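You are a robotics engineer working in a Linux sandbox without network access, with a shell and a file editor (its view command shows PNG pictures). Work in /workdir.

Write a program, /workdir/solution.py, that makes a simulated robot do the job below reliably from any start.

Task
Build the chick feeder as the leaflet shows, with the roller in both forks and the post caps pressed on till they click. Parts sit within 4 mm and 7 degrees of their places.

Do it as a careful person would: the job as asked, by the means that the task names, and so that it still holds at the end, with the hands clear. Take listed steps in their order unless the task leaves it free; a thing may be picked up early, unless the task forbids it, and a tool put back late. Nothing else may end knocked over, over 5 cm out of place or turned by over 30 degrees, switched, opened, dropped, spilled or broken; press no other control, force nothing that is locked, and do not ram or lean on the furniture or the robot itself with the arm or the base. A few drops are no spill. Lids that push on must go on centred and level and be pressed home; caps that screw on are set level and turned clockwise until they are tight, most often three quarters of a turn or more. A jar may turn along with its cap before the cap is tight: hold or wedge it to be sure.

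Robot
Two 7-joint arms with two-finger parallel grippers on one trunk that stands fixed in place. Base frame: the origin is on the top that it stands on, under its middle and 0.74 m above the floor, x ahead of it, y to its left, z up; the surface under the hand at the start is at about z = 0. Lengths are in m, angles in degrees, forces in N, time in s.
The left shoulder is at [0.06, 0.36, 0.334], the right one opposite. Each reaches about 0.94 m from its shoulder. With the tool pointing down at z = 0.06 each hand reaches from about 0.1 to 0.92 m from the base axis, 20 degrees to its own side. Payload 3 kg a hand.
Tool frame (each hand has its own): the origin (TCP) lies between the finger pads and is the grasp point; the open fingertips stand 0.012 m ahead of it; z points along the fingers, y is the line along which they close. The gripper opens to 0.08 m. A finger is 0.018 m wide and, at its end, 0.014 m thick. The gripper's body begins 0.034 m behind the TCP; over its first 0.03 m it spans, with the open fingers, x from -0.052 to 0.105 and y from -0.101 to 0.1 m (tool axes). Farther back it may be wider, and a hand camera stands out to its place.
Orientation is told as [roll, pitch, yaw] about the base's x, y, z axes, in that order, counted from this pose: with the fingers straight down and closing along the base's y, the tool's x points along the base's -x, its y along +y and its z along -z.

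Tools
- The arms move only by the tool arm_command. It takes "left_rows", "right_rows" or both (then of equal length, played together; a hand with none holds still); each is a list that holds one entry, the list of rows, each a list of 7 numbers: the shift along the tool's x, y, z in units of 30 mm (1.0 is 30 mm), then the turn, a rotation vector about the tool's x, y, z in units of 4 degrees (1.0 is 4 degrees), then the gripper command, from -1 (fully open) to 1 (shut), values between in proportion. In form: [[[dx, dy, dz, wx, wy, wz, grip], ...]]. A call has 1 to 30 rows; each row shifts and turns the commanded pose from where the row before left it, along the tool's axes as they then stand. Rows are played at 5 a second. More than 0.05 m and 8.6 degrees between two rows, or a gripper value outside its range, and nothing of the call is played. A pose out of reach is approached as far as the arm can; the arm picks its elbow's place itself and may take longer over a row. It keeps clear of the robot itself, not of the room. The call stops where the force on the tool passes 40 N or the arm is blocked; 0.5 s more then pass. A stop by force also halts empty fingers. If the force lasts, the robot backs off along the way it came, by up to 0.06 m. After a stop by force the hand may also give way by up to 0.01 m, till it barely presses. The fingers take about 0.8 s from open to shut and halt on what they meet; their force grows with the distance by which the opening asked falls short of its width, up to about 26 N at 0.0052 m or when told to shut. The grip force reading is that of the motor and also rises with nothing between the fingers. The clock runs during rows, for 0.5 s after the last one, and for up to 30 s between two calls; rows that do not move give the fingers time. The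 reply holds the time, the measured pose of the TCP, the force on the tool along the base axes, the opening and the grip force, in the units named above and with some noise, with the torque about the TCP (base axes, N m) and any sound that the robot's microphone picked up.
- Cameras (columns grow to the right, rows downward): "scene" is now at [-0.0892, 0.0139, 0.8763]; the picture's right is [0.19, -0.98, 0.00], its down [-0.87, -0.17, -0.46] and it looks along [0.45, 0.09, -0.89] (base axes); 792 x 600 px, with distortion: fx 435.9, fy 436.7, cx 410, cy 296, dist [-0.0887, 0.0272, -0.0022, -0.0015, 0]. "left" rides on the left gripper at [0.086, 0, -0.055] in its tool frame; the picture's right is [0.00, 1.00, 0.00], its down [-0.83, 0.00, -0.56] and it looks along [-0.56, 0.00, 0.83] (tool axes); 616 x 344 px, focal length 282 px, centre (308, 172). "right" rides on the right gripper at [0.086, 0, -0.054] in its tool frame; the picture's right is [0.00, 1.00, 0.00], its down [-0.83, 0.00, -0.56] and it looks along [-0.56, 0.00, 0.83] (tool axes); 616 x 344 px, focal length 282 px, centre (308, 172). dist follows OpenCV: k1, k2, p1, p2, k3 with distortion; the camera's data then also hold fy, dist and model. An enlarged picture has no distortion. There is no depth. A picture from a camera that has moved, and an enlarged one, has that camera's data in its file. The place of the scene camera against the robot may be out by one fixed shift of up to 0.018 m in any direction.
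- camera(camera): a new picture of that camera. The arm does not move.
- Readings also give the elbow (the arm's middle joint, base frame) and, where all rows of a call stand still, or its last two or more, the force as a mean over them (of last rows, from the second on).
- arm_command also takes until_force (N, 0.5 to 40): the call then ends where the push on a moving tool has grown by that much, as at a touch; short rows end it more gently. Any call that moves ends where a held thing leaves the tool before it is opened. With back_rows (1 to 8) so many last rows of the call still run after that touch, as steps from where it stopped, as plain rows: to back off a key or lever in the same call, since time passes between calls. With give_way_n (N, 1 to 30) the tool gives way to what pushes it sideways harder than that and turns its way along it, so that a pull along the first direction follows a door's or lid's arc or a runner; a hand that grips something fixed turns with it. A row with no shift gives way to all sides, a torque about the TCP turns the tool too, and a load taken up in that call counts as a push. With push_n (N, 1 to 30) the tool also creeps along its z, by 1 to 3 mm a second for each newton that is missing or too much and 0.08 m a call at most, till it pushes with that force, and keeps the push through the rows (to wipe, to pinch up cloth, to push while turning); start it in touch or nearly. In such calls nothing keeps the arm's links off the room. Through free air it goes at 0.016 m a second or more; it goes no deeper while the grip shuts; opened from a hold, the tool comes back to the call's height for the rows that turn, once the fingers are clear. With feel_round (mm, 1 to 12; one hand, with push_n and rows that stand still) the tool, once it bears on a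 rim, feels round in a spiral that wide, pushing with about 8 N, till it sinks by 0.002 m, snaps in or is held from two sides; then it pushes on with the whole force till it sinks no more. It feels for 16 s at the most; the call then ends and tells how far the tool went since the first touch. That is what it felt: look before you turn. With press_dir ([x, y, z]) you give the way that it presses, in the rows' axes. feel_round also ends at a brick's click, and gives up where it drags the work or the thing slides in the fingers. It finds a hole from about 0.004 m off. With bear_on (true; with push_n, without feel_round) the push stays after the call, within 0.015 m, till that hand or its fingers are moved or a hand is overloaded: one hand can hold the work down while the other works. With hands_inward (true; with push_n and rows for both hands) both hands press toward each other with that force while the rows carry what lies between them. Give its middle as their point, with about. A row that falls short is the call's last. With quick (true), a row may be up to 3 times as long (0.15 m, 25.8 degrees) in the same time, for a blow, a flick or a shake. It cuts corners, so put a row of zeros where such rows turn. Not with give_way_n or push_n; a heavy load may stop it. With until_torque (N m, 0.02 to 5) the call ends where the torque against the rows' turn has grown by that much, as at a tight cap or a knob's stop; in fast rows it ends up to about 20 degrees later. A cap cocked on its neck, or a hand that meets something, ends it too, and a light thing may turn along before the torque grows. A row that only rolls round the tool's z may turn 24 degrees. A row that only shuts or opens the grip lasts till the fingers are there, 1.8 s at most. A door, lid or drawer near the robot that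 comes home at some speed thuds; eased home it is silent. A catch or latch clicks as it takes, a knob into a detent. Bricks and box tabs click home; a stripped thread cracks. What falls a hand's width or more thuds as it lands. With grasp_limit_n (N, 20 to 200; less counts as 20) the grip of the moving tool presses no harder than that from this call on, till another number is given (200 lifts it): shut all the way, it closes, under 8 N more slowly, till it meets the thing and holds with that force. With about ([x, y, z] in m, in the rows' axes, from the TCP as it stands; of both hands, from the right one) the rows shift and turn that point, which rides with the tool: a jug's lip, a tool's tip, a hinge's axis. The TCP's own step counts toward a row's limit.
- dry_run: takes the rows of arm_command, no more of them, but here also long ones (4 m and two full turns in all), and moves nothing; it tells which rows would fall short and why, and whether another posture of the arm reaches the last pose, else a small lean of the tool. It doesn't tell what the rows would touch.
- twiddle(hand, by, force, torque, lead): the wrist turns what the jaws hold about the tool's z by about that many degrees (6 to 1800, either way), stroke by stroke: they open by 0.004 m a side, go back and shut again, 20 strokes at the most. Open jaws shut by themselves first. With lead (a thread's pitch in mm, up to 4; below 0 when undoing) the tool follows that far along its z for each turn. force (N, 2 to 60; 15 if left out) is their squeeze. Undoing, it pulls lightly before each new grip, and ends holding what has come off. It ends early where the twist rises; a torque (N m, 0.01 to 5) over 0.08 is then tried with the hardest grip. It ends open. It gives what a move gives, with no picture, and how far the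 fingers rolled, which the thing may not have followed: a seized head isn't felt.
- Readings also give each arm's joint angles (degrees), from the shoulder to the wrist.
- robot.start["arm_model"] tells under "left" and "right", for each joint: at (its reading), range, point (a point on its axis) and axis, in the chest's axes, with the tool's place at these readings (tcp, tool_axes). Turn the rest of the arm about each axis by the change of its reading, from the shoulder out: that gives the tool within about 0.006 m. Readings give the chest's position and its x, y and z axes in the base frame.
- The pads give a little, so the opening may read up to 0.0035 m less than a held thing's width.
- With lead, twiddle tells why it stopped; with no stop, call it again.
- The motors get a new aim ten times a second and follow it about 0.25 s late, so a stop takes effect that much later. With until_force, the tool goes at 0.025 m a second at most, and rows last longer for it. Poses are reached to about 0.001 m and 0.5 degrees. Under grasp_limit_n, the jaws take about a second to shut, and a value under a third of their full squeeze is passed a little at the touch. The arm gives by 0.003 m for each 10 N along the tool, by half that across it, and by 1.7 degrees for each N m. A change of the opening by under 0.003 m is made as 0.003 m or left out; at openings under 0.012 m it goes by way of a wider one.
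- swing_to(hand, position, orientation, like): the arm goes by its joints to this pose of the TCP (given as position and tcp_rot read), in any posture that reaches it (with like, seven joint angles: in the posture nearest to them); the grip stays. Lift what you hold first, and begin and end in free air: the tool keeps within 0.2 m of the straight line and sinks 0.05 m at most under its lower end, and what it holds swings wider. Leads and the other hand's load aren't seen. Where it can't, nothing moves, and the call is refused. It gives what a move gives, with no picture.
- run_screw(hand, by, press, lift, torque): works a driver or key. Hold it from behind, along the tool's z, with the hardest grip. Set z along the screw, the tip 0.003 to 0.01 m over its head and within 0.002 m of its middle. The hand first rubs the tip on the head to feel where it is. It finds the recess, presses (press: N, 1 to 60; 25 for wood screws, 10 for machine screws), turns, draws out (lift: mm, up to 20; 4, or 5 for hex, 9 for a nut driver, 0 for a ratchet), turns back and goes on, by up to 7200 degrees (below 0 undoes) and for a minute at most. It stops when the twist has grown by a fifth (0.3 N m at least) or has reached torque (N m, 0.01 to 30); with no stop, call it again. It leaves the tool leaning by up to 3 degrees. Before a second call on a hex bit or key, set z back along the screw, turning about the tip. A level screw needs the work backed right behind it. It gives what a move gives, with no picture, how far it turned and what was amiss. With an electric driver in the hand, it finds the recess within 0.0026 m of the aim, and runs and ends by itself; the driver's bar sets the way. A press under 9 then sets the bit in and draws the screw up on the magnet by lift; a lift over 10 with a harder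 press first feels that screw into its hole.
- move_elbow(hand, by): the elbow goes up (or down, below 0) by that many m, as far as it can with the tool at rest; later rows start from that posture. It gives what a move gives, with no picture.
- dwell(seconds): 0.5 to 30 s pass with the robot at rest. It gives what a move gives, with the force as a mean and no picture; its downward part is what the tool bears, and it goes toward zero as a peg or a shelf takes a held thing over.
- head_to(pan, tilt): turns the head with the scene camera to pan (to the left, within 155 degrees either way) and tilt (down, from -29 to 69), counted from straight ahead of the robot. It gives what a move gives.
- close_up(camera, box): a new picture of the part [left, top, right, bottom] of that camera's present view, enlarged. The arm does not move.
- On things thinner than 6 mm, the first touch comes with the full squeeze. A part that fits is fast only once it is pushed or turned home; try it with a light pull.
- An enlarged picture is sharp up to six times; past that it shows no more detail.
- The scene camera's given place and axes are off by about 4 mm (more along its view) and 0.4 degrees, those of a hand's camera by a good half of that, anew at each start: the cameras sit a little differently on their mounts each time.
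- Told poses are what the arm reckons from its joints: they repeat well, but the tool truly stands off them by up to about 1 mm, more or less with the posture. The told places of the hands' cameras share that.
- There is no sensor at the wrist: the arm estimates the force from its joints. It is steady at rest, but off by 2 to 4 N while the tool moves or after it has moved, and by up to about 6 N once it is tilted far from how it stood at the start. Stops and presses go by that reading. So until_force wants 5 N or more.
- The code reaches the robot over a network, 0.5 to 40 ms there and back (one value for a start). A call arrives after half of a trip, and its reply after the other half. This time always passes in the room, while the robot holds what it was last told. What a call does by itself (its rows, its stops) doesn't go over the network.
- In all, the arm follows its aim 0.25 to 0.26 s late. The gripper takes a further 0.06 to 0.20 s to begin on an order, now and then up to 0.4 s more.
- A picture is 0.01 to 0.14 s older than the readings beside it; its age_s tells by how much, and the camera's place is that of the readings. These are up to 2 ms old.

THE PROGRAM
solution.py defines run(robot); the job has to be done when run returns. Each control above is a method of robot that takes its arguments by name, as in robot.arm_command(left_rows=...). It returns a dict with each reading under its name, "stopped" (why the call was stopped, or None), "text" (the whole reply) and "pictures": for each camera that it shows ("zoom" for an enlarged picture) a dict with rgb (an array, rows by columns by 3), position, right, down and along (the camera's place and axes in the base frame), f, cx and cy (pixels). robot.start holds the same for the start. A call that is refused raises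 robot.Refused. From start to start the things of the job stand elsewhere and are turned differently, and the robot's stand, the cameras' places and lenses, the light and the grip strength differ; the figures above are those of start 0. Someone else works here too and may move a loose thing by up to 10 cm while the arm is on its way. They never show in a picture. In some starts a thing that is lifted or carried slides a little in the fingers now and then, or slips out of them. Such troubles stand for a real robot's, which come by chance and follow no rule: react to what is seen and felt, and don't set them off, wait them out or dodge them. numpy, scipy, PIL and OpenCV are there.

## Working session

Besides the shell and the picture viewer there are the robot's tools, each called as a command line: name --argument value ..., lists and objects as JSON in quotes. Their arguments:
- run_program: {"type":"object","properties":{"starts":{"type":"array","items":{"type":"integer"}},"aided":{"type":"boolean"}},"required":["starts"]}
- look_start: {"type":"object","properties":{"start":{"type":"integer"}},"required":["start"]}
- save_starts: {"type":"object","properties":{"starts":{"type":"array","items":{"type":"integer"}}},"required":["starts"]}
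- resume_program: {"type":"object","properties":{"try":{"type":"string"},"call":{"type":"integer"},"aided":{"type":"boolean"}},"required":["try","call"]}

Start 0 reads:
time_s: 0.0
left_position: [0.4922, 0.1581, 0.3474]
left_tcp_rot: [0.0, 0.0, 0.0]
left_wrist_force: [0.0, 0.0, 0.0]
left_ft_torque: [0.0, 0.0, 0.0]
left_gripper_width: 0.08
left_grasp_force: 0.0
left_joint angles: [17.6, -12.8, 7.0, 130.5, 1.7, 62.2, 23.7]
left_elbow: [0.0661, 0.3471, 0.6599]
right_position: [0.4957, -0.3262, 0.2937]
right_tcp_rot: [0.0, 0.0, 0.0]
right_wrist_force: [0.0, 0.0, 0.0]
right_ft_torque: [0.0, 0.0, 0.0]
right_gripper_width: 0.08
right_grasp_force: 0.1
right_joint angles: [0.5, -16.3, 3.8, 142.4, 1.3, 53.9, 3.4]
right_elbow: [0.05, -0.3549, 0.6599]
chest position: [0.0001, -0.0001, 0.3338]
chest axes: [[1.0, 0.0, 0.0], [0.0, 1.0, 0.0], [0.0, 0.0, 1.0]]
head pan, tilt: [11.1, 62.8]
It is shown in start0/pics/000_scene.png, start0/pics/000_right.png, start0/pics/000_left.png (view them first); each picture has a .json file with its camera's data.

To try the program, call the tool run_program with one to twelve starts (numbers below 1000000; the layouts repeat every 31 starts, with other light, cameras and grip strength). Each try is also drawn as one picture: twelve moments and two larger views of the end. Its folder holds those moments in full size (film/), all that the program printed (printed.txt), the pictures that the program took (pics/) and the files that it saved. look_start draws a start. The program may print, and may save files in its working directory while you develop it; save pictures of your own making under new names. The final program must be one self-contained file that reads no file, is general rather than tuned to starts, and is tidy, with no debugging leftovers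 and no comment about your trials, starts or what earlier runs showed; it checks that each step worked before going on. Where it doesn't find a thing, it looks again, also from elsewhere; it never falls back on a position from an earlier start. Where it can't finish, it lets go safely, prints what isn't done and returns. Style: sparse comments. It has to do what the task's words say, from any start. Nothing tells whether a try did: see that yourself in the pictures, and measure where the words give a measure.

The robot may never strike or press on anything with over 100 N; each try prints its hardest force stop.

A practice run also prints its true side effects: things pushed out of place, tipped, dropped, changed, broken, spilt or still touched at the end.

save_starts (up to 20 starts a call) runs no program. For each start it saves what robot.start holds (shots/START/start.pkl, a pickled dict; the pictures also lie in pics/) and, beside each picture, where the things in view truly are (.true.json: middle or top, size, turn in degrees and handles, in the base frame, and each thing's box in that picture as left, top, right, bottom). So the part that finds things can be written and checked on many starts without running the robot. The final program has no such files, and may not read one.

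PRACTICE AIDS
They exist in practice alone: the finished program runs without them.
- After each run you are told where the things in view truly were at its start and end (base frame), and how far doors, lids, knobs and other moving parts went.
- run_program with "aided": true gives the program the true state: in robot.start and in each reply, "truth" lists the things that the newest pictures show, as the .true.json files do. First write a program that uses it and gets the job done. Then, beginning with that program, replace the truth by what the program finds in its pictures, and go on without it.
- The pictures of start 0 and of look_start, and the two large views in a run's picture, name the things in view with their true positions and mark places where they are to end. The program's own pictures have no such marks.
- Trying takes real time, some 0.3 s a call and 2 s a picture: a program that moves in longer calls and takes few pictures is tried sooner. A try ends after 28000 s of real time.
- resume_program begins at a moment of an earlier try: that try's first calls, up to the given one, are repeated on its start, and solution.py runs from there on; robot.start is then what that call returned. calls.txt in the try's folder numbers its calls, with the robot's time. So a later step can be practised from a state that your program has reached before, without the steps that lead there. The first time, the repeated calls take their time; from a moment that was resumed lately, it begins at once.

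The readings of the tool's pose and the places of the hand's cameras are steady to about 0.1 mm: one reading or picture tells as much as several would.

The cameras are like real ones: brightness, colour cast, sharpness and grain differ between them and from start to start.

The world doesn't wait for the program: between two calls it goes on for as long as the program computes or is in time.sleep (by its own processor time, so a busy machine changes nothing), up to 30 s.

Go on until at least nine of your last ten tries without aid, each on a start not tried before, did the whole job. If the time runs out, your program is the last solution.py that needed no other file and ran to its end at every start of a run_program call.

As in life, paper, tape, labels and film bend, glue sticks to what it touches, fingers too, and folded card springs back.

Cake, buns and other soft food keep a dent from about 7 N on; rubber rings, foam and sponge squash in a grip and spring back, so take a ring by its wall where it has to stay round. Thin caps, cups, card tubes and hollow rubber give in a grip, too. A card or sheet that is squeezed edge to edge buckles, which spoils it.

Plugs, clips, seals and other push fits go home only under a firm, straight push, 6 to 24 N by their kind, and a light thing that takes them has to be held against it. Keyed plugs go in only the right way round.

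```bash
cd /workdir; ls -laR . | head -50; cat start0/pics/*.json; nproc; free -g; python3 -c "import numpy, scipy, cv2, PIL; print(numpy.__version__, scipy.__version__, cv2.__version__, PIL.__version__)"; python3 --version
```

```text
.:
total 16
drwxr-xr-x  4 agent agent 4096 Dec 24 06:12 .
drwxr-xr-x 22 root  root  4096 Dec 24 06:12 ..
drwxr-xr-x  2 agent agent 4096 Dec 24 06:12 pics
drwxr-xr-x  3 agent agent 4096 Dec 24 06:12 start0

./pics:
total 8
drwxr-xr-x 2 agent agent 4096 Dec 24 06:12 .
drwxr-xr-x 4 agent agent 4096 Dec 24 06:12 ..

./start0:
total 12
drwxr-xr-x 3 agent agent 4096 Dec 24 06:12 .
drwxr-xr-x 4 agent agent 4096 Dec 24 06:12 ..
drwxr-xr-x 2 agent agent 4096 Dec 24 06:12 pics

./start0/pics:
total 1252
drwxr-xr-x 2 agent agent   4096 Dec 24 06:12 .
drwxr-xr-x 3 agent agent   4096 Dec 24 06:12 ..
-rw-r--r-- 1 agent agent    196 Jan  1  1970 000_left.json
-rw-r--r-- 1 agent agent 282054 Jan  1  1970 000_left.png
-rw-r--r-- 1 agent agent    197 Jan  1  1970 000_right.json
-rw-r--r-- 1 agent agent 304919 Jan  1  1970 000_right.png
-rw-r--r-- 1 agent agent    278 Jan  1  1970 000_scene.json
-rw-r--r-- 1 agent agent 669314 Jan  1  1970 000_scene.png
{"position": [0.4071, 0.1584, 0.4015], "right": [-0.0012, 1.0, -0.0004], "down": [0.8273, 0.0013, 0.5617], "along": [0.5617, 0.0003, -0.8273], "f": 281.9, "cx": 308.0, "cy": 172.0, "age_s": 0.026}{"position": [0.4107, -0.3271, 0.3486], "right": [-0.0012, 1.0, -0.0003], "down": [0.8273, 0.0011, 0.5618], "along": [0.5618, 0.0004, -0.8273], "f": 281.9, "cx": 308.0, "cy": 172.0, "age_s": 0.043}{"position": [-0.0892, 0.0139, 0.8763], "right": [0.1923, -0.9813, 0.0], "down": [-0.8728, -0.171, -0.4571], "along": [0.4486, 0.0879, -0.8894], "f": 435.9, "cx": 410.0, "cy": 296.0, "fy": 436.7, "dist": [-0.0887, 0.0272,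 -0.0022, -0.0015, 0], "model": "radial", "age_s": 0.025}2
               total        used        free      shared  buff/cache   available
Mem:               3           0           3           0           0           3
Swap:              0           0           0
2.3.5 1.16.1 4.12.0 12.3.0
Python 3.13.15
```

View /workdir/start0/pics/000_scene.png

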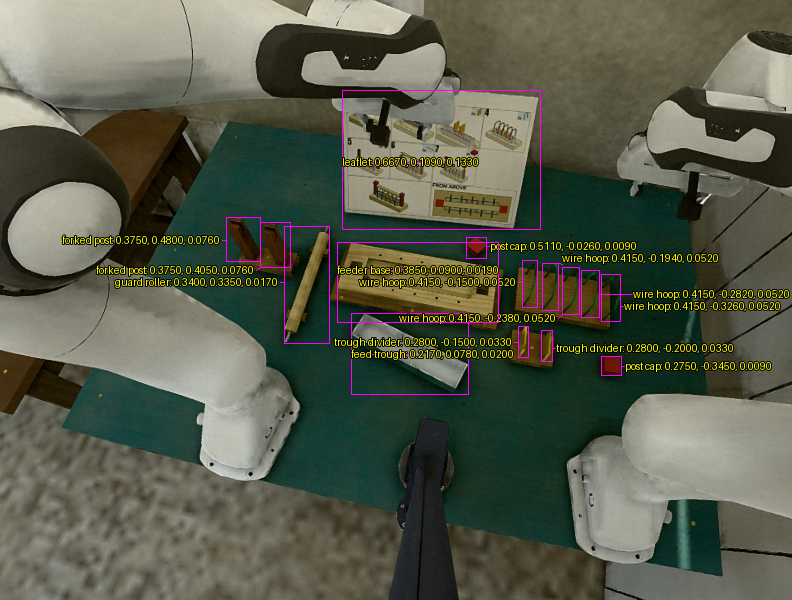

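View /workdir/start0/pics/000_right.png

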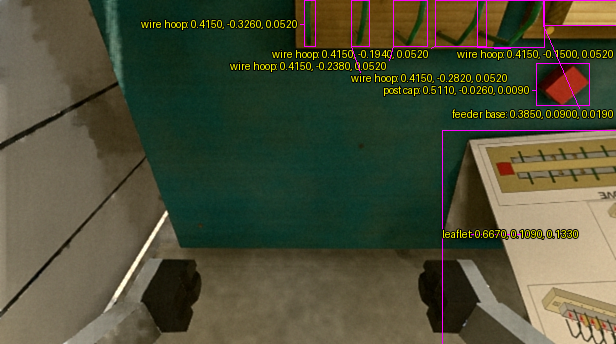

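View /workdir/start0/pics/000_left.png

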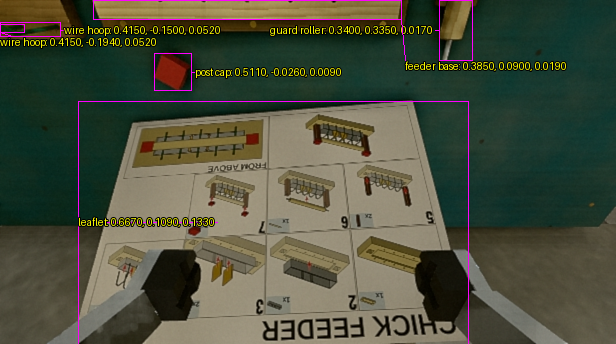

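save_starts --starts '[0,1,2,3,4,5,6,7,8,9,10,11,12,13,14,15,16,17,18,19]'

```text
shots/0: start.pkl, pics/000_scene.true.json, pics/000_right.true.json, pics/000_left.true.json
shots/1: start.pkl, pics/000_scene.true.json, pics/000_right.true.json, pics/000_left.true.json
shots/2: start.pkl, pics/000_scene.true.json, pics/000_right.true.json, pics/000_left.true.json
shots/3: start.pkl, pics/000_scene.true.json, pics/000_right.true.json, pics/000_left.true.json
shots/4: start.pkl, pics/000_scene.true.json, pics/000_right.true.json, pics/000_left.true.json
shots/5: start.pkl, pics/000_scene.true.json, pics/000_right.true.json, pics/000_left.true.json
shots/6: start.pkl, pics/000_scene.true.json, pics/000_right.true.json, pics/000_left.true.json
shots/7: start.pkl, pics/000_scene.true.json, pics/000_right.true.json, pics/000_left.true.json
shots/8: start.pkl, pics/000_scene.true.json, pics/000_right.true.json, pics/000_left.true.json
shots/9: start.pkl, pics/000_scene.true.json, pics/000_right.true.json, pics/000_left.true.json
shots/10: start.pkl, pics/000_scene.true.json, pics/000_right.true.json, pics/000_left.true.json
shots/11: start.pkl, pics/000_scene.true.json, pics/000_right.true.json, pics/000_left.true.json
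shots/12: start.pkl, pics/000_scene.true.json, pics/000_right.true.json, pics/000_left.true.json
shots/13: start.pkl, pics/000_scene.true.json, pics/000_right.true.json, pics/000_left.true.json
shots/14: start.pkl, pics/000_scene.true.json, pics/000_right.true.json, pics/000_left.true.json
shots/15: start.pkl, pics/000_scene.true.json, pics/000_right.true.json, pics/000_left.true.json
shots/16: start.pkl, pics/000_scene.true.json, pics/000_right.true.json, pics/000_left.true.json
shots/17: start.pkl, pics/000_scene.true.json, pics/000_right.true.json, pics/000_left.true.json
shots/18: start.pkl, pics/000_scene.true.json, pics/000_right.true.json, pics/000_left.true.json
shots/19: start.pkl, pics/000_scene.true.json, pics/000_right.true.json, pics/000_left.true.json
```

look_start --start 1

```text
time_s: 0.0
left_position: [0.5835, 0.2407, 0.3085]
left_tcp_rot: [0.0, 0.0, 0.0]
left_wrist_force: [0.0, 0.0, 0.0]
left_ft_torque: [0.0, 0.0, 0.0]
left_gripper_width: 0.0799
left_grasp_force: 0.0
left_joint angles: [7.7, -0.4, 5.1, 122.7, 0.0, 57.8, 12.9]
left_elbow: [0.138, 0.3419, 0.6511]
right_position: [0.6199, -0.2333, 0.2653]
right_tcp_rot: [0.0, 0.0, 0.0]
right_wrist_force: [0.0, 0.0, 0.0]
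right_ft_torque: [0.0, 0.0, 0.0]
right_gripper_width: 0.0799
right_grasp_force: 0.0
right_joint angles: [6.5, 8.5, 6.4, 118.1, -1.2, 53.5, 13.6]
right_elbow: [0.186, -0.3363, 0.634]
chest position: [-0.0001, -0.0, 0.3339]
chest axes: [[1.0, 0.0, 0.0], [0.0, 1.0, 0.0], [0.0, 0.0, 1.0]]
head pan, tilt: [9.0, 64.4]
pictures: runs/002_start1/pics/000_scene.png, runs/002_start1/pics/000_right.png, runs/002_start1/pics/000_left.png
```

```bash
cd /workdir; cat shots/0/pics/000_scene.true.json; echo; python3 -c "
import pickle
d=pickle.load(open('shots/0/start.pkl','rb'))
for k,v in d.items():
    if k=='pictures':
        for c,p in v.items(): print(c,{a:(b if a!='rgb' else b.shape) for a,b in p.items()})
    else: print(k,repr(v))
"
```

```text
{"time_s": 0.0, "things": [{"name": "feed trough", "centre": [0.217, 0.078, 0.02], "size": [0.24, 0.056, 0.04], "yaw": 73.0, "tilt": 0, "foot_top_z": [0.0, 0.04], "box": [351, 313, 468, 394]}, {"name": "wire hoop", "centre": [0.415, -0.15, 0.052], "size": [0.005, 0.089, 0.096], "yaw": -90.0, "tilt": 3, "foot_top_z": [0.004, 0.1], "box": [522, 260, 537, 307]}, {"name": "wire hoop", "centre": [0.415, -0.194, 0.052], "size": [0.005, 0.089, 0.096], "yaw": -90.0, "tilt": 3, "foot_top_z": [0.004, 0.1], "box": [542, 263, 558, 310]}, {"name": "wire hoop", "centre": [0.415, -0.238, 0.052], "size": [0.005, 0.089, 0.096], "yaw": -90.0, "tilt": 3, "foot_top_z": [0.004, 0.1], "box": [562, 267, 579, 314]}, {"name": "wire hoop", "centre": [0.415, -0.282, 0.052], "size": [0.005, 0.089, 0.096], "yaw": -90.0, "tilt": 3, "foot_top_z": [0.004, 0.1], "box": [581, 270, 599, 317]}, {"name": "wire hoop", "centre": [0.415, -0.326, 0.052], "size": [0.005, 0.089, 0.096], "yaw": -90.0, "tilt": 3, "foot_top_z": [0.004, 0.1], "box": [601, 274, 620, 321]}, {"name":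 "trough divider", "centre": [0.28, -0.15, 0.033], "size": [0.005, 0.05, 0.058], "yaw": -90.0, "tilt": 0, "foot_top_z": [0.004, 0.062], "box": [518, 326, 528, 357]}, {"name": "forked post", "centre": [0.375, 0.48, 0.076], "size": [0.026, 0.026, 0.145], "yaw": -90.0, "tilt": 0, "foot_top_z": [0.003, 0.148], "box": [226, 217, 260, 261]}, {"name": "trough divider", "centre": [0.28, -0.2, 0.033], "size": [0.005, 0.05, 0.058], "yaw": -90.0, "tilt": 0, "foot_top_z": [0.004, 0.062], "box": [541, 330, 552, 361]}, {"name": "forked post", "centre": [0.375, 0.405, 0.076], "size": [0.026, 0.026, 0.145], "yaw": -90.0, "tilt": 0, "foot_top_z": [0.003, 0.148], "box": [260, 222, 290, 267]}, {"name": "guard roller", "centre": [0.34, 0.335, 0.017], "size": [0.306, 0.026, 0.026], "yaw": 0.0, "tilt": 0, "foot_top_z": [0.004, 0.03], "box": [284, 226, 329, 343]}, {"name": "post cap", "centre": [0.511, -0.026, 0.009], "size": [0.034, 0.034, 0.018], "yaw": -123.0, "tilt": 0, "foot_top_z": [0.0, 0.018], "box": [466, 237, 486, 258]}, {"name": "post cap", "centre": [0.275, -0.345, 0.009], "size": [0.034, 0.034, 0.018], "yaw": -86.0, "tilt": 0, "foot_top_z": [0.0, 0.018], "box": [601, 356, 621, 375]}, {"name": "leaflet", "centre": [0.667, 0.109, 0.133], "size": [0.42, 0.193, 0.265], "yaw": -85.0, "tilt": 0, "foot_top_z": [0.0, 0.265], "box": [342, 90, 540, 229]}, {"name": "feeder base", "centre": [0.385, 0.09, 0.019], "size": [0.34, 0.12, 0.038], "yaw": -90.0, "tilt": 0, "foot_top_z": [0.0, 0.038], "box": [337, 242, 498, 322]}]}
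stopped None
text 'time_s: 0.0\nleft_position: [0.4922, 0.1581, 0.3474]\nleft_tcp_rot: [0.0, 0.0, 0.0]\nleft_wrist_force: [0.0, 0.0, 0.0]\nleft_ft_torque: [0.0, 0.0, 0.0]\nleft_gripper_width: 0.08\nleft_grasp_force: 0.0\nleft_joint angles: [17.6, -12.8, 7.0, 130.5, 1.7, 62.2, 23.7]\nleft_elbow: [0.0661, 0.3471, 0.6599]\nright_position: [0.4957, -0.3262, 0.2937]\nright_tcp_rot: [0.0, 0.0, 0.0]\nright_wrist_force: [0.0, 0.0, 0.0]\nright_ft_torque: [0.0, 0.0, 0.0]\nright_gripper_width: 0.08\nright_grasp_force: 0.1\nright_joint angles: [0.5, -16.3, 3.8, 142.4, 1.3, 53.9, 3.4]\nright_elbow: [0.05, -0.3549, 0.6599]\nchest position: [0.0001, -0.0001, 0.3338]\nchest axes: [[1.0, 0.0, 0.0], [0.0, 1.0, 0.0], [0.0, 0.0, 1.0]]\nhead pan, tilt: [11.1, 62.8]'
time_s 0.0
left_position [0.4922, 0.1581, 0.3474]
left_tcp_rot [0.0, 0.0, 0.0]
left_wrist_force [0.0, 0.0, 0.0]
left_ft_torque [0.0, 0.0, 0.0]
left_gripper_width 0.08
left_grasp_force 0.0
left_joint angles [17.6, -12.8, 7.0, 130.5, 1.7, 62.2, 23.7]
left_elbow [0.0661, 0.3471, 0.6599]
right_position [0.4957, -0.3262, 0.2937]
right_tcp_rot [0.0, 0.0, 0.0]
right_wrist_force [0.0, 0.0, 0.0]
right_ft_torque [0.0, 0.0, 0.0]
right_gripper_width 0.08
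right_grasp_force 0.1
right_joint angles [0.5, -16.3, 3.8, 142.4, 1.3, 53.9, 3.4]
right_elbow [0.05, -0.3549, 0.6599]
chest position [0.0001, -0.0001, 0.3338]
chest axes [[1.0, 0.0, 0.0], [0.0, 1.0, 0.0], [0.0, 0.0, 1.0]]
head pan, tilt [11.1, 62.8]
scene {'position': array([-0.0892,  0.0139,  0.8763]), 'right': array([ 0.1923, -0.9813,  0.    ]), 'down': array([-0.8728, -0.171 , -0.4571]), 'along': array([ 0.4486,  0.0879, -0.8894]), 'f': 435.9, 'cx': 410.0, 'cy': 296.0, 'fy': 436.7, 'dist': array([-0.0887,  0.0272, -0.0022, -0.0015,  0.    ]), 'model': 'radial', 'age_s': 0.025, 'rgb': (600, 792, 3)}
right {'position': array([ 0.4107, -0.3271,  0.3486]), 'right': array([-1.2e-03,  1.0e+00, -3.0e-04]), 'down': array([0.8273, 0.0011, 0.5618]), 'along': array([ 5.618e-01,  4.000e-04, -8.273e-01]), 'f': 281.9, 'cx': 308.0, 'cy': 172.0, 'age_s': 0.043, 'rgb': (344, 616, 3)}
left {'position': array([0.4071, 0.1584, 0.4015]), 'right': array([-1.2e-03,  1.0e+00, -4.0e-04]), 'down': array([0.8273, 0.0013, 0.5617]), 'along': array([ 5.617e-01,  3.000e-04, -8.273e-01]), 'f': 281.9, 'cx': 308.0, 'cy': 172.0, 'age_s': 0.026, 'rgb': (344, 616, 3)}
arm_model {'left': {'at': [17.64, -12.81, 7.01, 130.5, 1.75, 62.25, 23.71], 'range': [[-164.0, 164.0], [-99.0, 99.0], [-164.0, 164.0], [6.0, 174.0], [-164.0, 164.0], [-33.0, 179.0], [-209.0, 119.0]], 'point': [[0.06, 0.36, 0.0], [0.06, 0.36, 0.0], [-0.0068, 0.3812, 0.3082], [0.0663, 0.3474, 0.3263], [0.4116, 0.1933, 0.2204], [0.4116, 0.1933, 0.2204], [0.4922, 0.158, 0.1134]], 'axis': [[0.0, 0.0, -1.0], [0.3031, 0.953, 0.0], [0.2113, -0.0672, -0.9751], [0.4143, 0.9098, 0.0271], [-0.8104, 0.3552, 0.4659], [0.4014, 0.9159, 0.0001], [0.0002, -0.0002, 1.0]], 'slides': [False, False, False, False, False, False, False], 'tcp': [0.4922, 0.158, 0.0134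], 'tool_axes': [[-1.0, -0.0007, 0.0002], [-0.0007, 1.0, 0.0002], [-0.0002, 0.0002, -1.0]]}, 'right': {'at': [0.51, -16.33, 3.81, 142.42, 1.33, 53.88, 3.35], 'range': [[-164.0, 164.0], [-99.0, 99.0], [-164.0, 164.0], [6.0, 174.0], [-164.0, 164.0], [-33.0, 179.0], [-209.0, 119.0]], 'point': [[0.06, -0.36, 0.0], [0.06, -0.36, 0.0], [-0.0288, -0.3608, 0.3033], [0.0501, -0.3546, 0.3264], [0.4082, -0.3315, 0.1667], [0.4082, -0.3315, 0.1667], [0.496, -0.3263, 0.0597]], 'axis': [[0.0, 0.0, 1.0], [-0.0089, 1.0, 0.0], [-0.2811, -0.0025, 0.9597], [-0.0726, 0.9972, -0.0187], [0.8064, 0.0477, -0.5895], [-0.059, 0.9983, 0.0001], [0.0, 0.0001, -1.0]], 'slides': [False, False, False, False, False, False, False], 'tcp': [0.496, -0.3263, -0.0403], 'tool_axes': [[-1.0, -0.0005, 0.0], [-0.0005, 1.0, 0.0001], [0.0, 0.0001, -1.0]]}}
```

View /workdir/runs/002_start1/pics/000_scene.png

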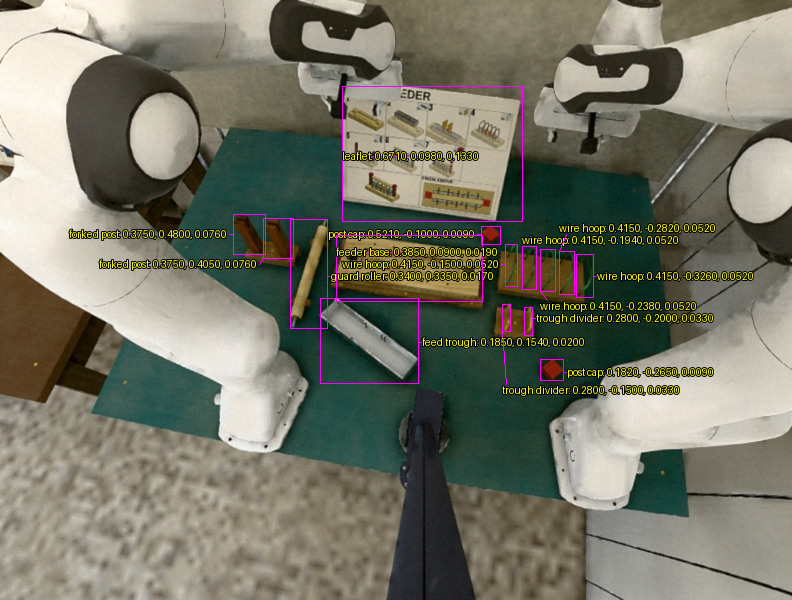

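save_starts --starts '[20,21,22,23,24,25,26,27,28,29,30,31,32,33,34,35,36,37,38,39]'

```text
shots/20: start.pkl, pics/000_scene.true.json, pics/000_right.true.json, pics/000_left.true.json
shots/21: start.pkl, pics/000_scene.true.json, pics/000_right.true.json, pics/000_left.true.json
shots/22: start.pkl, pics/000_scene.true.json, pics/000_right.true.json, pics/000_left.true.json
shots/23: start.pkl, pics/000_scene.true.json, pics/000_right.true.json, pics/000_left.true.json
shots/24: start.pkl, pics/000_scene.true.json, pics/000_right.true.json, pics/000_left.true.json
shots/25: start.pkl, pics/000_scene.true.json, pics/000_right.true.json, pics/000_left.true.json
shots/26: start.pkl, pics/000_scene.true.json, pics/000_right.true.json, pics/000_left.true.json
shots/27: start.pkl, pics/000_scene.true.json, pics/000_right.true.json, pics/000_left.true.json
shots/28: start.pkl, pics/000_scene.true.json, pics/000_right.true.json, pics/000_left.true.json
shots/29: start.pkl, pics/000_scene.true.json, pics/000_right.true.json, pics/000_left.true.json
shots/30: start.pkl, pics/000_scene.true.json, pics/000_right.true.json, pics/000_left.true.json
shots/31: start.pkl, pics/000_scene.true.json, pics/000_right.true.json, pics/000_left.true.json
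shots/32: start.pkl, pics/000_scene.true.json, pics/000_right.true.json, pics/000_left.true.json
shots/33: start.pkl, pics/000_scene.true.json, pics/000_right.true.json, pics/000_left.true.json
shots/34: start.pkl, pics/000_scene.true.json, pics/000_right.true.json, pics/000_left.true.json
shots/35: start.pkl, pics/000_scene.true.json, pics/000_right.true.json, pics/000_left.true.json
shots/36: start.pkl, pics/000_scene.true.json, pics/000_right.true.json, pics/000_left.true.json
shots/37: start.pkl, pics/000_scene.true.json, pics/000_right.true.json, pics/000_left.true.json
shots/38: start.pkl, pics/000_scene.true.json, pics/000_right.true.json, pics/000_left.true.json
shots/39: start.pkl, pics/000_scene.true.json, pics/000_right.true.json, pics/000_left.true.json
```

```bash
cd /workdir; python3 -c "
import json,pickle
for s in range(40):
    t=json.load(open(f'shots/{s}/pics/000_scene.true.json'))['things']
    d=pickle.load(open(f'shots/{s}/start.pkl','rb'))
    print('==',s,d['left_position'],d['right_position'],d['head pan, tilt'],d['scene']['position'] if 'scene' in d else d['pictures']['scene']['position'])
    by={}
    for x in t: by.setdefault(x['name'],[]).append(x)
    for n in sorted(by):
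        print('   ',n,by[n][0]['size'],[(x['centre'],x['yaw'],x['tilt']) for x in by[n]])
" > /tmp/all.txt; head -80 /tmp/all.txt
```

```text
== 0 [0.4922, 0.1581, 0.3474] [0.4957, -0.3262, 0.2937] [11.1, 62.8] [-0.0892  0.0139  0.8763]
    feed trough [0.24, 0.056, 0.04] [([0.217, 0.078, 0.02], 73.0, 0)]
    feeder base [0.34, 0.12, 0.038] [([0.385, 0.09, 0.019], -90.0, 0)]
    forked post [0.026, 0.026, 0.145] [([0.375, 0.48, 0.076], -90.0, 0), ([0.375, 0.405, 0.076], -90.0, 0)]
    guard roller [0.306, 0.026, 0.026] [([0.34, 0.335, 0.017], 0.0, 0)]
    leaflet [0.42, 0.193, 0.265] [([0.667, 0.109, 0.133], -85.0, 0)]
    post cap [0.034, 0.034, 0.018] [([0.511, -0.026, 0.009], -123.0, 0), ([0.275, -0.345, 0.009], -86.0, 0)]
    trough divider [0.005, 0.05, 0.058] [([0.28, -0.15, 0.033], -90.0, 0), ([0.28, -0.2, 0.033], -90.0, 0)]
    wire hoop [0.005, 0.089, 0.096] [([0.415, -0.15, 0.052], -90.0, 3), ([0.415, -0.194, 0.052], -90.0, 3), ([0.415, -0.238, 0.052], -90.0, 3), ([0.415, -0.282, 0.052], -90.0, 3), ([0.415, -0.326, 0.052], -90.0, 3)]
== 1 [0.5835, 0.2407, 0.3085] [0.6199, -0.2333, 0.2653] [9.0, 64.4] [-0.0911  0.0108  0.8743]
    feed trough [0.24, 0.056, 0.04] [([0.185, 0.154, 0.02], -118.0, 0)]
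    feeder base [0.34, 0.12, 0.038] [([0.385, 0.09, 0.019], -90.0, 0)]
    forked post [0.026, 0.026, 0.145] [([0.375, 0.48, 0.076], -90.0, 0), ([0.375, 0.405, 0.076], -90.0, 0)]
    guard roller [0.306, 0.026, 0.026] [([0.34, 0.335, 0.017], 0.0, 0)]
    leaflet [0.42, 0.193, 0.265] [([0.671, 0.098, 0.133], -90.0, 0)]
    post cap [0.034, 0.034, 0.018] [([0.521, -0.1, 0.009], 137.0, 0), ([0.182, -0.265, 0.009], -135.0, 0)]
    trough divider [0.005, 0.05, 0.058] [([0.28, -0.15, 0.033], -90.0, 0), ([0.28, -0.2, 0.033], -90.0, 0)]
    wire hoop [0.005, 0.089, 0.096] [([0.415, -0.15, 0.052], -90.0, 3), ([0.415, -0.194, 0.052], -90.0, 3), ([0.415, -0.238, 0.052], -90.0, 3), ([0.415, -0.282, 0.052], -90.0, 3), ([0.415, -0.326, 0.052], -90.0, 3)]
== 2 [0.6089, 0.1325, 0.2545] [0.472, -0.3032, 0.2669] [-2.1, 63.0] [-0.0882 -0.0027  0.876 ]
    feed trough [0.24, 0.056, 0.04] [([0.205, 0.041, 0.02], -70.0, 0)]
    feeder base [0.34, 0.12, 0.038] [([0.385, -0.01, 0.019], -90.0, 0)]
    forked post [0.026, 0.026, 0.145] [([0.375, 0.38, 0.076], -90.0, 0), ([0.375, 0.305, 0.076], -90.0, 0)]
    guard roller [0.306, 0.026, 0.026] [([0.285, 0.372, 0.013], 90.0, 0)]
    leaflet [0.42, 0.193, 0.265] [([0.639, 0.067, 0.133], -96.0, 0)]
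    post cap [0.034, 0.034, 0.018] [([0.524, -0.202, 0.009], -119.0, 0), ([0.224, -0.161, 0.009], -144.0, 0)]
    trough divider [0.005, 0.05, 0.058] [([0.28, -0.25, 0.033], -90.0, 0), ([0.28, -0.3, 0.033], -90.0, 0)]
    wire hoop [0.005, 0.089, 0.096] [([0.415, -0.249, 0.052], -90.0, 3), ([0.415, -0.293, 0.052], -90.0, 3), ([0.415, -0.337, 0.052], -90.0, 3), ([0.415, -0.381, 0.052], -90.0, 3), ([0.415, -0.425, 0.052], -90.0, 3)]
== 3 [0.571, -0.0341, 0.2805] [0.4977, -0.4512, 0.2703] [-2.3, 65.2] [-0.0916 -0.0028  0.8733]
    feed trough [0.24, 0.056, 0.04] [([0.117, -0.047, 0.02], -100.0, 0)]
    feeder base [0.34, 0.12, 0.038] [([0.335, -0.06, 0.019], -90.0, 0)]
    forked post [0.026, 0.026, 0.145] [([0.325, 0.33, 0.076], -90.0, 0), ([0.325, 0.255, 0.076], -90.0, 0)]
    guard roller [0.306, 0.026, 0.026] [([0.2, 0.185, 0.017], -174.0, 1)]
    leaflet [0.42, 0.193, 0.265] [([0.615, -0.127, 0.133], -90.0, 0)]
    post cap [0.034, 0.034, 0.018] [([0.032, -0.153, 0.009], 172.0, 0), ([0.474, -0.249, 0.009], 128.0, 0)]
    trough divider [0.005, 0.05, 0.058] [([0.23, -0.3, 0.033], -90.0, 0), ([0.23, -0.35, 0.033], -90.0, 0)]
    wire hoop [0.005, 0.089, 0.096] [([0.365, -0.299, 0.052], -90.0, 3), ([0.365, -0.343, 0.052], -90.0, 3), ([0.365, -0.387, 0.052], -90.0, 3), ([0.365, -0.431, 0.052], -90.0, 3), ([0.365, -0.475, 0.052], -90.0, 3)]
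== 4 [0.5685, -0.0589, 0.3414] [0.4367, -0.3892, 0.3088] [-3.9, 65.1] [-0.0915 -0.0047  0.8734]
    feed trough [0.24, 0.056, 0.04] [([0.121, -0.02, 0.02], 75.0, 0)]
    feeder base [0.34, 0.12, 0.038] [([0.385, -0.01, 0.019], -90.0, 0)]
    forked post [0.026, 0.026, 0.145] [([0.375, 0.38, 0.076], -90.0, 0), ([0.375, 0.305, 0.076], -90.0, 0)]
    guard roller [0.306, 0.026, 0.026] [([0.34, 0.235, 0.017], 0.0, 0)]
    leaflet [0.42, 0.193, 0.265] [([0.633, -0.034, 0.133], -90.0, 0)]
    post cap [0.034, 0.034, 0.018] [([0.485, -0.083, 0.009], 107.0, 0), ([0.264, -0.481, 0.009], 79.0, 0)]
    trough divider [0.005, 0.05, 0.058] [([0.28, -0.25, 0.033], -90.0, 0), ([0.28, -0.3, 0.033], -90.0, 0)]
    wire hoop [0.005, 0.089, 0.096] [([0.415, -0.249, 0.052], -90.0, 3), ([0.415, -0.293, 0.052], -90.0, 3), ([0.415, -0.337, 0.052], -90.0, 3), ([0.415, -0.381, 0.052], -90.0, 3), ([0.415, -0.425, 0.052], -90.0, 3)]
== 5 [0.5977, 0.0909, 0.3266] [0.547, -0.3968, 0.2985] [-4.5, 67.2] [-0.0948 -0.0051  0.871 ]
    feed trough [0.24, 0.056, 0.04] [([0.136, 0.05, 0.02], -66.0, 0)]
    feeder base [0.34, 0.12, 0.038] [([0.335, -0.01, 0.019], -90.0, 0)]
    forked post [0.026, 0.026, 0.145] [([0.325, 0.38, 0.076], -90.0, 0), ([0.325, 0.305, 0.076], -90.0, 0)]
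    guard roller [0.306, 0.026, 0.026] [([0.29, 0.235, 0.017], 0.0, 0)]
    leaflet [0.42, 0.193, 0.265] [([0.555, -0.045, 0.133], -83.0, 0)]
    post cap [0.034, 0.034, 0.018] [([0.173, -0.188, 0.009], -108.0, 0)]
    trough divider [0.005, 0.05, 0.058] [([0.23, -0.25, 0.033], -90.0, 0), ([0.23, -0.3, 0.033], -90.0, 0)]
    wire hoop [0.005, 0.089, 0.096] [([0.365, -0.249, 0.052], -90.0, 3), ([0.365, -0.293, 0.052], -90.0, 3), ([0.365, -0.337, 0.052], -90.0, 3), ([0.365, -0.381, 0.052], -90.0, 3), ([0.365, -0.425, 0.052], -90.0, 3)]
== 6 [0.5499, -0.1053, 0.3168] [0.3939, -0.5419, 0.296] [-19.0, 63.6] [-0.0928 -0.0231  0.8753]
    feed trough [0.24, 0.056, 0.04] [([0.165, -0.14, 0.02], -104.0, 0)]
    feeder base [0.34, 0.12, 0.038] [([0.385, -0.21, 0.019], -90.0, 0)]
    forked post [0.026, 0.026, 0.145] [([0.375, 0.18, 0.076], -90.0, 0), ([0.375, 0.105, 0.076], -90.0, 0)]
    guard roller [0.306, 0.026, 0.026] [([0.34, 0.035, 0.017], 0.0, 0)]
    leaflet [0.42, 0.193, 0.265] [([0.638, -0.244, 0.133], -82.0, 0)]
    post cap [0.034, 0.034, 0.018] [([0.225, -0.343, 0.009], -175.0, 0)]
    trough divider [0.005, 0.05, 0.058] [([0.28, -0.45, 0.033], -90.0, 0), ([0.28, -0.5, 0.033], -90.0, 0)]
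    wire hoop [0.005, 0.089, 0.096] [([0.415, -0.449, 0.052], -90.0, 3), ([0.415, -0.493, 0.052], -90.0, 3), ([0.415, -0.537, 0.052], -90.0, 3), ([0.415, -0.581, 0.052], -90.0, 3), ([0.415, -0.625, 0.052], -90.0, 3)]
== 7 [0.4312, 0.2786, 0.3536] [0.5295, -0.1233, 0.29] [14.9, 61.2] [-0.0879  0.0191  0.8783]
    feed trough [0.24, 0.056, 0.04] [([0.178, 0.058, 0.02], 122.0, 0)]
    feeder base [0.34, 0.12, 0.038] [([0.385, 0.14, 0.019], -90.0, 0)]
    forked post [0.026, 0.026, 0.145] [([0.375, 0.53, 0.076], -90.0, 0), ([0.375, 0.455, 0.076], -90.0, 0)]
    guard roller [0.306, 0.026, 0.026] [([0.34, 0.385, 0.017], 0.0, 0)]
    leaflet [0.42, 0.193, 0.265] [([0.595, 0.062, 0.133], -86.0, 0)]
    post cap [0.034, 0.034, 0.018] [([0.37, -0.315, 0.009], 107.0, 0), ([0.198, -0.213, 0.009], 4.0, 0)]
    trough divider [0.005, 0.05, 0.058] [([0.28, -0.1, 0.033], -90.0, 0), ([0.28, -0.15, 0.033], -90.0, 0)]
    wire hoop [0.005, 0.089, 0.096] [([0.415, -0.099, 0.052], -90.0, 3), ([0.415, -0.143, 0.052], -90.0, 3), ([0.415, -0.187, 0.052], -90.0, 3), ([0.415, -0.231, 0.052], -90.0, 3), ([0.415, -0.275, 0.052], -90.0, 3)]
== 8 [0.6316, 0.204, 0.341] [0.5799, -0.3295, 0.3484] [-0.6, 63.6] [-8.900e-02 -8.000e-04  8.753e-01]
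    feed trough [0.24, 0.056, 0.04] [([0.187, 0.125, 0.02], -119.0, 0)]
    feeder base [0.34, 0.12, 0.038] [([0.385, 0.09, 0.019], -90.0, 0)]
    forked post [0.026, 0.026, 0.145] [([0.375, 0.48, 0.076], -90.0, 0), ([0.375, 0.405, 0.076], -90.0, 0)]
    guard roller [0.306, 0.026, 0.026] [([0.525, 0.197, 0.013], -82.0, 0)]
    leaflet [0.42, 0.193, 0.265] [([0.676, 0.087, 0.133], -90.0, 0)]
    post cap [0.034, 0.034, 0.018] [([0.62, -0.265, 0.009], 53.0, 0), ([0.263, -0.417, 0.009], 110.0, 0)]
    trough divider [0.005, 0.05, 0.058] [([0.28, -0.15, 0.033], -90.0, 0), ([0.28, -0.2, 0.033], -90.0, 0)]
```

```bash
cd /workdir; python3 -c "
import json,pickle
for s in range(40):
    by={}
    for cam in ['scene','left','right']:
        t=json.load(open(f'shots/{s}/pics/000_{cam}.true.json'))['things']
        for x in t:
            k=(tuple(x['centre']),x['yaw'],x['tilt'])
            if k not in by.setdefault(x['name'],[]): by[x['name']].append(k)
    b=by['feeder base'][0]
    f=lambda n:' '.join('(%.3f %.3f %.3f %d)'%(k[0][0],k[0][1],k[0][2],k[1]) for k in by.get(n,[]))
    g=lambda n:len(by.get(n,[]))
    print(s,'B',b[0][:2],b[1],'T',f('feed trough'),'R',f('guard roller'),'C',f('post cap'),'L',f('leaflet'),g('wire hoop'),g('trough divider'),g('forked post'), set(by)-{'feeder base','feed trough','guard roller','post cap','leaflet','wire hoop','trough divider','forked post'})
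"
python3 -c "
import json,pickle
for s in range(40):
    by={}
    for cam in ['scene','left','right']:
        t=json.load(open(f'/workdir/shots/{s}/pics/000_{cam}.true.json'))['things']
        for x in t:
            k=(tuple(x['centre']),x['yaw'],x['tilt'])
            if k not in by.setdefault(x['name'],[]): by[x['name']].append(k)
    b=by['feeder base'][0]
    f=lambda n:' '.join('(%.3f %.3f %d)'%(k[0][0]-b[0][0],k[0][1]-b[0][1],k[1]) for k in by.get(n,[])[:2])
    print(s,'H',f('wire hoop'),'D',f('trough divider'),'P',f('forked post'))
" | awk '{\$1=\"\";print}' 2>/dev/null | sort | uniq -c
```

```text
0 B (0.385, 0.09) -90.0 T (0.217 0.078 0.020 73) R (0.340 0.335 0.017 0) C (0.511 -0.026 0.009 -123) (0.275 -0.345 0.009 -86) L (0.667 0.109 0.133 -85) 5 2 2 set()
1 B (0.385, 0.09) -90.0 T (0.185 0.154 0.020 -118) R (0.340 0.335 0.017 0) C (0.521 -0.100 0.009 137) (0.182 -0.265 0.009 -135) L (0.671 0.098 0.133 -90) 5 2 2 set()
2 B (0.385, -0.01) -90.0 T (0.205 0.041 0.020 -70) R (0.285 0.372 0.013 90) C (0.524 -0.202 0.009 -119) (0.224 -0.161 0.009 -144) L (0.639 0.067 0.133 -96) 5 2 2 set()
3 B (0.335, -0.06) -90.0 T (0.117 -0.047 0.020 -100) R (0.200 0.185 0.017 -174) C (0.032 -0.153 0.009 172) (0.474 -0.249 0.009 128) L (0.615 -0.127 0.133 -90) 5 2 2 set()
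4 B (0.385, -0.01) -90.0 T (0.121 -0.020 0.020 75) R (0.340 0.235 0.017 0) C (0.485 -0.083 0.009 107) (0.264 -0.481 0.009 79) L (0.633 -0.034 0.133 -90) 5 2 2 set()
5 B (0.335, -0.01) -90.0 T (0.136 0.050 0.020 -66) R (0.290 0.235 0.017 0) C (0.173 -0.188 0.009 -108) L (0.555 -0.045 0.133 -83) 5 2 2 set()
6 B (0.385, -0.21) -90.0 T (0.165 -0.140 0.020 -104) R (0.340 0.035 0.017 0) C (0.225 -0.343 0.009 -175) L (0.638 -0.244 0.133 -82) 5 2 2 set()
7 B (0.385, 0.14) -90.0 T (0.178 0.058 0.020 122) R (0.340 0.385 0.017 0) C (0.370 -0.315 0.009 107) (0.198 -0.213 0.009 4) L (0.595 0.062 0.133 -86) 5 2 2 set()
8 B (0.385, 0.09) -90.0 T (0.187 0.125 0.020 -119) R (0.525 0.197 0.013 -82) C (0.620 -0.265 0.009 53) (0.263 -0.417 0.009 110) L (0.676 0.087 0.133 -90) 5 2 2 set()
9 B (0.385, 0.04) -90.0 T (0.172 0.001 0.020 102) R (0.340 0.285 0.017 0) C (0.064 -0.072 0.009 33) L (0.653 -0.063 0.133 -97) 5 2 2 set()
10 B (0.385, 0.09) -90.0 T (0.220 0.020 0.020 98) R (0.340 0.335 0.017 0) C (0.432 -0.395 0.009 -67) (0.143 -0.221 0.009 146) L (0.652 0.006 0.133 -81) 5 2 2 set()
11 B (0.385, -0.01) -90.0 T (0.175 0.050 0.020 -118) R (0.340 0.235 0.017 0) C (0.161 -0.245 0.009 -11) (0.525 -0.137 0.009 -32) L (0.686 0.025 0.133 -87) 5 2 2 set()
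12 B (0.385, 0.09) -90.0 T (0.116 0.030 0.020 80) R (0.340 0.335 0.017 0) C (0.317 -0.278 0.009 115) (0.220 -0.019 0.009 33) L (0.621 -0.003 0.133 -85) 5 2 2 set()
13 B (0.385, -0.21) -90.0 T (0.240 -0.210 0.020 -90) R (0.127 -0.142 0.013 87) C  L (0.608 -0.160 0.133 -77) 5 2 2 set()
14 B (0.385, 0.19) -90.0 T (0.131 -0.134 0.020 74) R (0.253 0.259 0.013 -99) C (0.187 0.047 0.009 -146) (0.253 -0.258 0.009 -18) L (0.625 0.213 0.133 -77) 5 2 2 set()
15 B (0.385, -0.11) -90.0 T (0.146 -0.172 0.020 29) R (0.172 0.158 0.013 -102) C (0.479 -0.591 0.009 -51) (0.604 -0.416 0.009 118) L (0.670 -0.135 0.133 -86) 5 2 2 set()
16 B (0.335, -0.06) -90.0 T (0.168 -0.089 0.020 76) R (0.086 0.143 0.013 -27) C (0.184 -0.254 0.009 155) L (0.604 -0.128 0.133 -99) 5 2 2 set()
17 B (0.385, -0.01) -90.0 T (0.138 0.053 0.020 -107) R (0.504 0.026 0.013 -98) C (0.304 -0.406 0.009 64) (0.119 -0.195 0.009 -3) L (0.666 -0.072 0.133 -88) 5 2 2 set()
18 B (0.385, 0.19) -90.0 T (0.134 0.129 0.020 90) R (0.265 0.171 0.013 -95) C (0.196 -0.105 0.009 -38) (0.057 -0.179 0.009 -87) L (0.653 0.135 0.133 -94) 5 2 2 set()
19 B (0.385, -0.01) -90.0 T (0.176 0.002 0.020 100) R (0.528 0.249 0.013 89) C (0.320 -0.354 0.009 -5) (0.316 -0.455 0.009 -135) L (0.643 -0.140 0.133 -91) 5 2 2 set()
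20 B (0.385, 0.09) -90.0 T (0.134 0.087 0.020 104) R (0.340 0.335 0.017 0) C (0.236 -0.021 0.009 57) (0.310 -0.278 0.009 20) L (0.615 0.076 0.133 -99) 5 2 2 set()
21 B (0.385, 0.09) -90.0 T (0.171 0.153 0.020 -112) R (0.340 0.335 0.017 0) C (0.357 -0.426 0.009 -149) (0.216 -0.024 0.009 -155) L (0.617 0.003 0.133 -78) 5 2 2 set()
22 B (0.385, 0.19) -90.0 T (0.237 0.162 0.020 104) R (0.340 0.435 0.017 0) C (0.064 0.056 0.009 -2) (0.181 0.000 0.009 102) L (0.665 0.287 0.133 -89) 5 2 2 set()
23 B (0.385, 0.09) -90.0 T (0.149 0.111 0.020 -11) R (0.340 0.335 0.017 0) C (0.233 -0.091 0.009 102) (0.195 -0.223 0.009 -144) L (0.601 0.012 0.133 -83) 5 2 2 set()
24 B (0.385, 0.09) -90.0 T (0.176 0.132 0.020 54) R (0.340 0.335 0.017 0) C (0.139 -0.050 0.009 -106) (0.306 -0.356 0.009 144) L (0.670 0.016 0.133 -81) 5 2 2 set()
25 B (0.385, 0.19) -90.0 T (0.151 0.118 0.020 -123) R (0.256 0.520 0.013 118) C (0.101 -0.055 0.009 52) (0.101 -0.177 0.009 -37) L (0.626 0.198 0.133 -96) 5 2 2 set()
26 B (0.385, 0.09) -90.0 T (0.163 0.148 0.020 143) R (0.227 0.429 0.013 78) C (0.423 -0.406 0.009 -170) (0.226 -0.058 0.009 38) L (0.633 0.090 0.133 -80) 5 2 2 set()
27 B (0.385, 0.09) -90.0 T (0.186 0.121 0.020 130) R (0.340 0.335 0.017 0) C (0.087 -0.135 0.009 -71) (0.520 -0.310 0.009 -42) L (0.609 0.168 0.133 -90) 5 2 2 set()
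28 B (0.385, 0.09) -90.0 T (0.148 0.171 0.020 -152) R (0.340 0.335 0.017 0) C (0.275 -0.273 0.009 1) (0.165 -0.258 0.009 98) L (0.638 0.005 0.133 -98) 5 2 2 set()
29 B (0.385, 0.09) -90.0 T (0.170 0.158 0.020 -147) R (0.287 0.465 0.013 -95) C (0.264 -0.277 0.009 -87) (0.276 -0.433 0.009 47) L (0.660 0.016 0.133 -87) 5 2 2 set()
30 B (0.385, -0.11) -90.0 T (0.158 -0.103 0.020 74) R (0.297 0.270 0.013 -94) C (0.229 -0.263 0.009 12) L (0.588 -0.188 0.133 -90) 5 2 2 set()
31 B (0.385, 0.09) -90.0 T (0.217 0.078 0.020 73) R (0.340 0.335 0.017 0) C (0.511 -0.026 0.009 -123) (0.275 -0.345 0.009 -86) L (0.667 0.109 0.133 -85) 5 2 2 set()
32 B (0.385, 0.09) -90.0 T (0.185 0.154 0.020 -118) R (0.340 0.335 0.017 0) C (0.521 -0.100 0.009 137) (0.182 -0.265 0.009 -135) L (0.671 0.098 0.133 -90) 5 2 2 set()
33 B (0.385, -0.01) -90.0 T (0.205 0.041 0.020 -70) R (0.285 0.372 0.013 90) C (0.524 -0.202 0.009 -119) (0.224 -0.161 0.009 -144) L (0.639 0.067 0.133 -96) 5 2 2 set()
34 B (0.335, -0.06) -90.0 T (0.117 -0.047 0.020 -100) R (0.200 0.185 0.017 -174) C (0.032 -0.153 0.009 172) (0.474 -0.249 0.009 128) L (0.615 -0.127 0.133 -90) 5 2 2 set()
35 B (0.385, -0.01) -90.0 T (0.121 -0.020 0.020 75) R (0.340 0.235 0.017 0) C (0.485 -0.083 0.009 107) L (0.633 -0.034 0.133 -90) 5 2 2 set()Traceback (most recent call last):
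  File "<string>", line 10, in <module>
    b=by['feeder base'][0]
      ~~^^^^^^^^^^^^^^^
KeyError: 'feeder base'
Traceback (most recent call last):
  File "<string>", line 10, in <module>
    b=by['feeder base'][0]
      ~~^^^^^^^^^^^^^^^
KeyError: 'feeder base'
Exception ignored on flushing sys.stdout:
BrokenPipeError: [Errno 32] Broken pipe
```

```bash
cd /workdir; mkdir -p dev; cat > dev/mont.py <<'E'
import pickle,sys,numpy as np,cv2
from PIL import Image
def mont(ims,cols,scale=1.0):
    ims=[cv2.resize(i,None,fx=scale,fy=scale,interpolation=cv2.INTER_AREA) if scale!=1 else i for i in ims]
    h=max(i.shape[0] for i in ims);w=max(i.shape[1] for i in ims)
    rows=(len(ims)+cols-1)//cols
    M=np.zeros((rows*h,cols*w,3),np.uint8)
    for k,i in enumerate(ims): M[k//cols*h:k//cols*h+i.shape[0],k%cols*w:k%cols*w+i.shape[1]]=i
    return M
if __name__=='__main__':
    ims=[]
    for s in sys.argv[2:]:
        d=pickle.load(open(f'/workdir/shots/{s}/start.pkl','rb'))
        im=d['pictures']['scene']['rgb'].copy()
        cv2.putText(im,s,(10,40),0,1.2,(255,255,0),2)
        ims.append(im)
    Image.fromarray(mont(ims,2)).save(sys.argv[1])
E
python3 dev/mont.py dev/m1.png 2 3 13 36; python3 dev/mont.py dev/m2.png 14 15 16 19
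```

```text
(no output)
```

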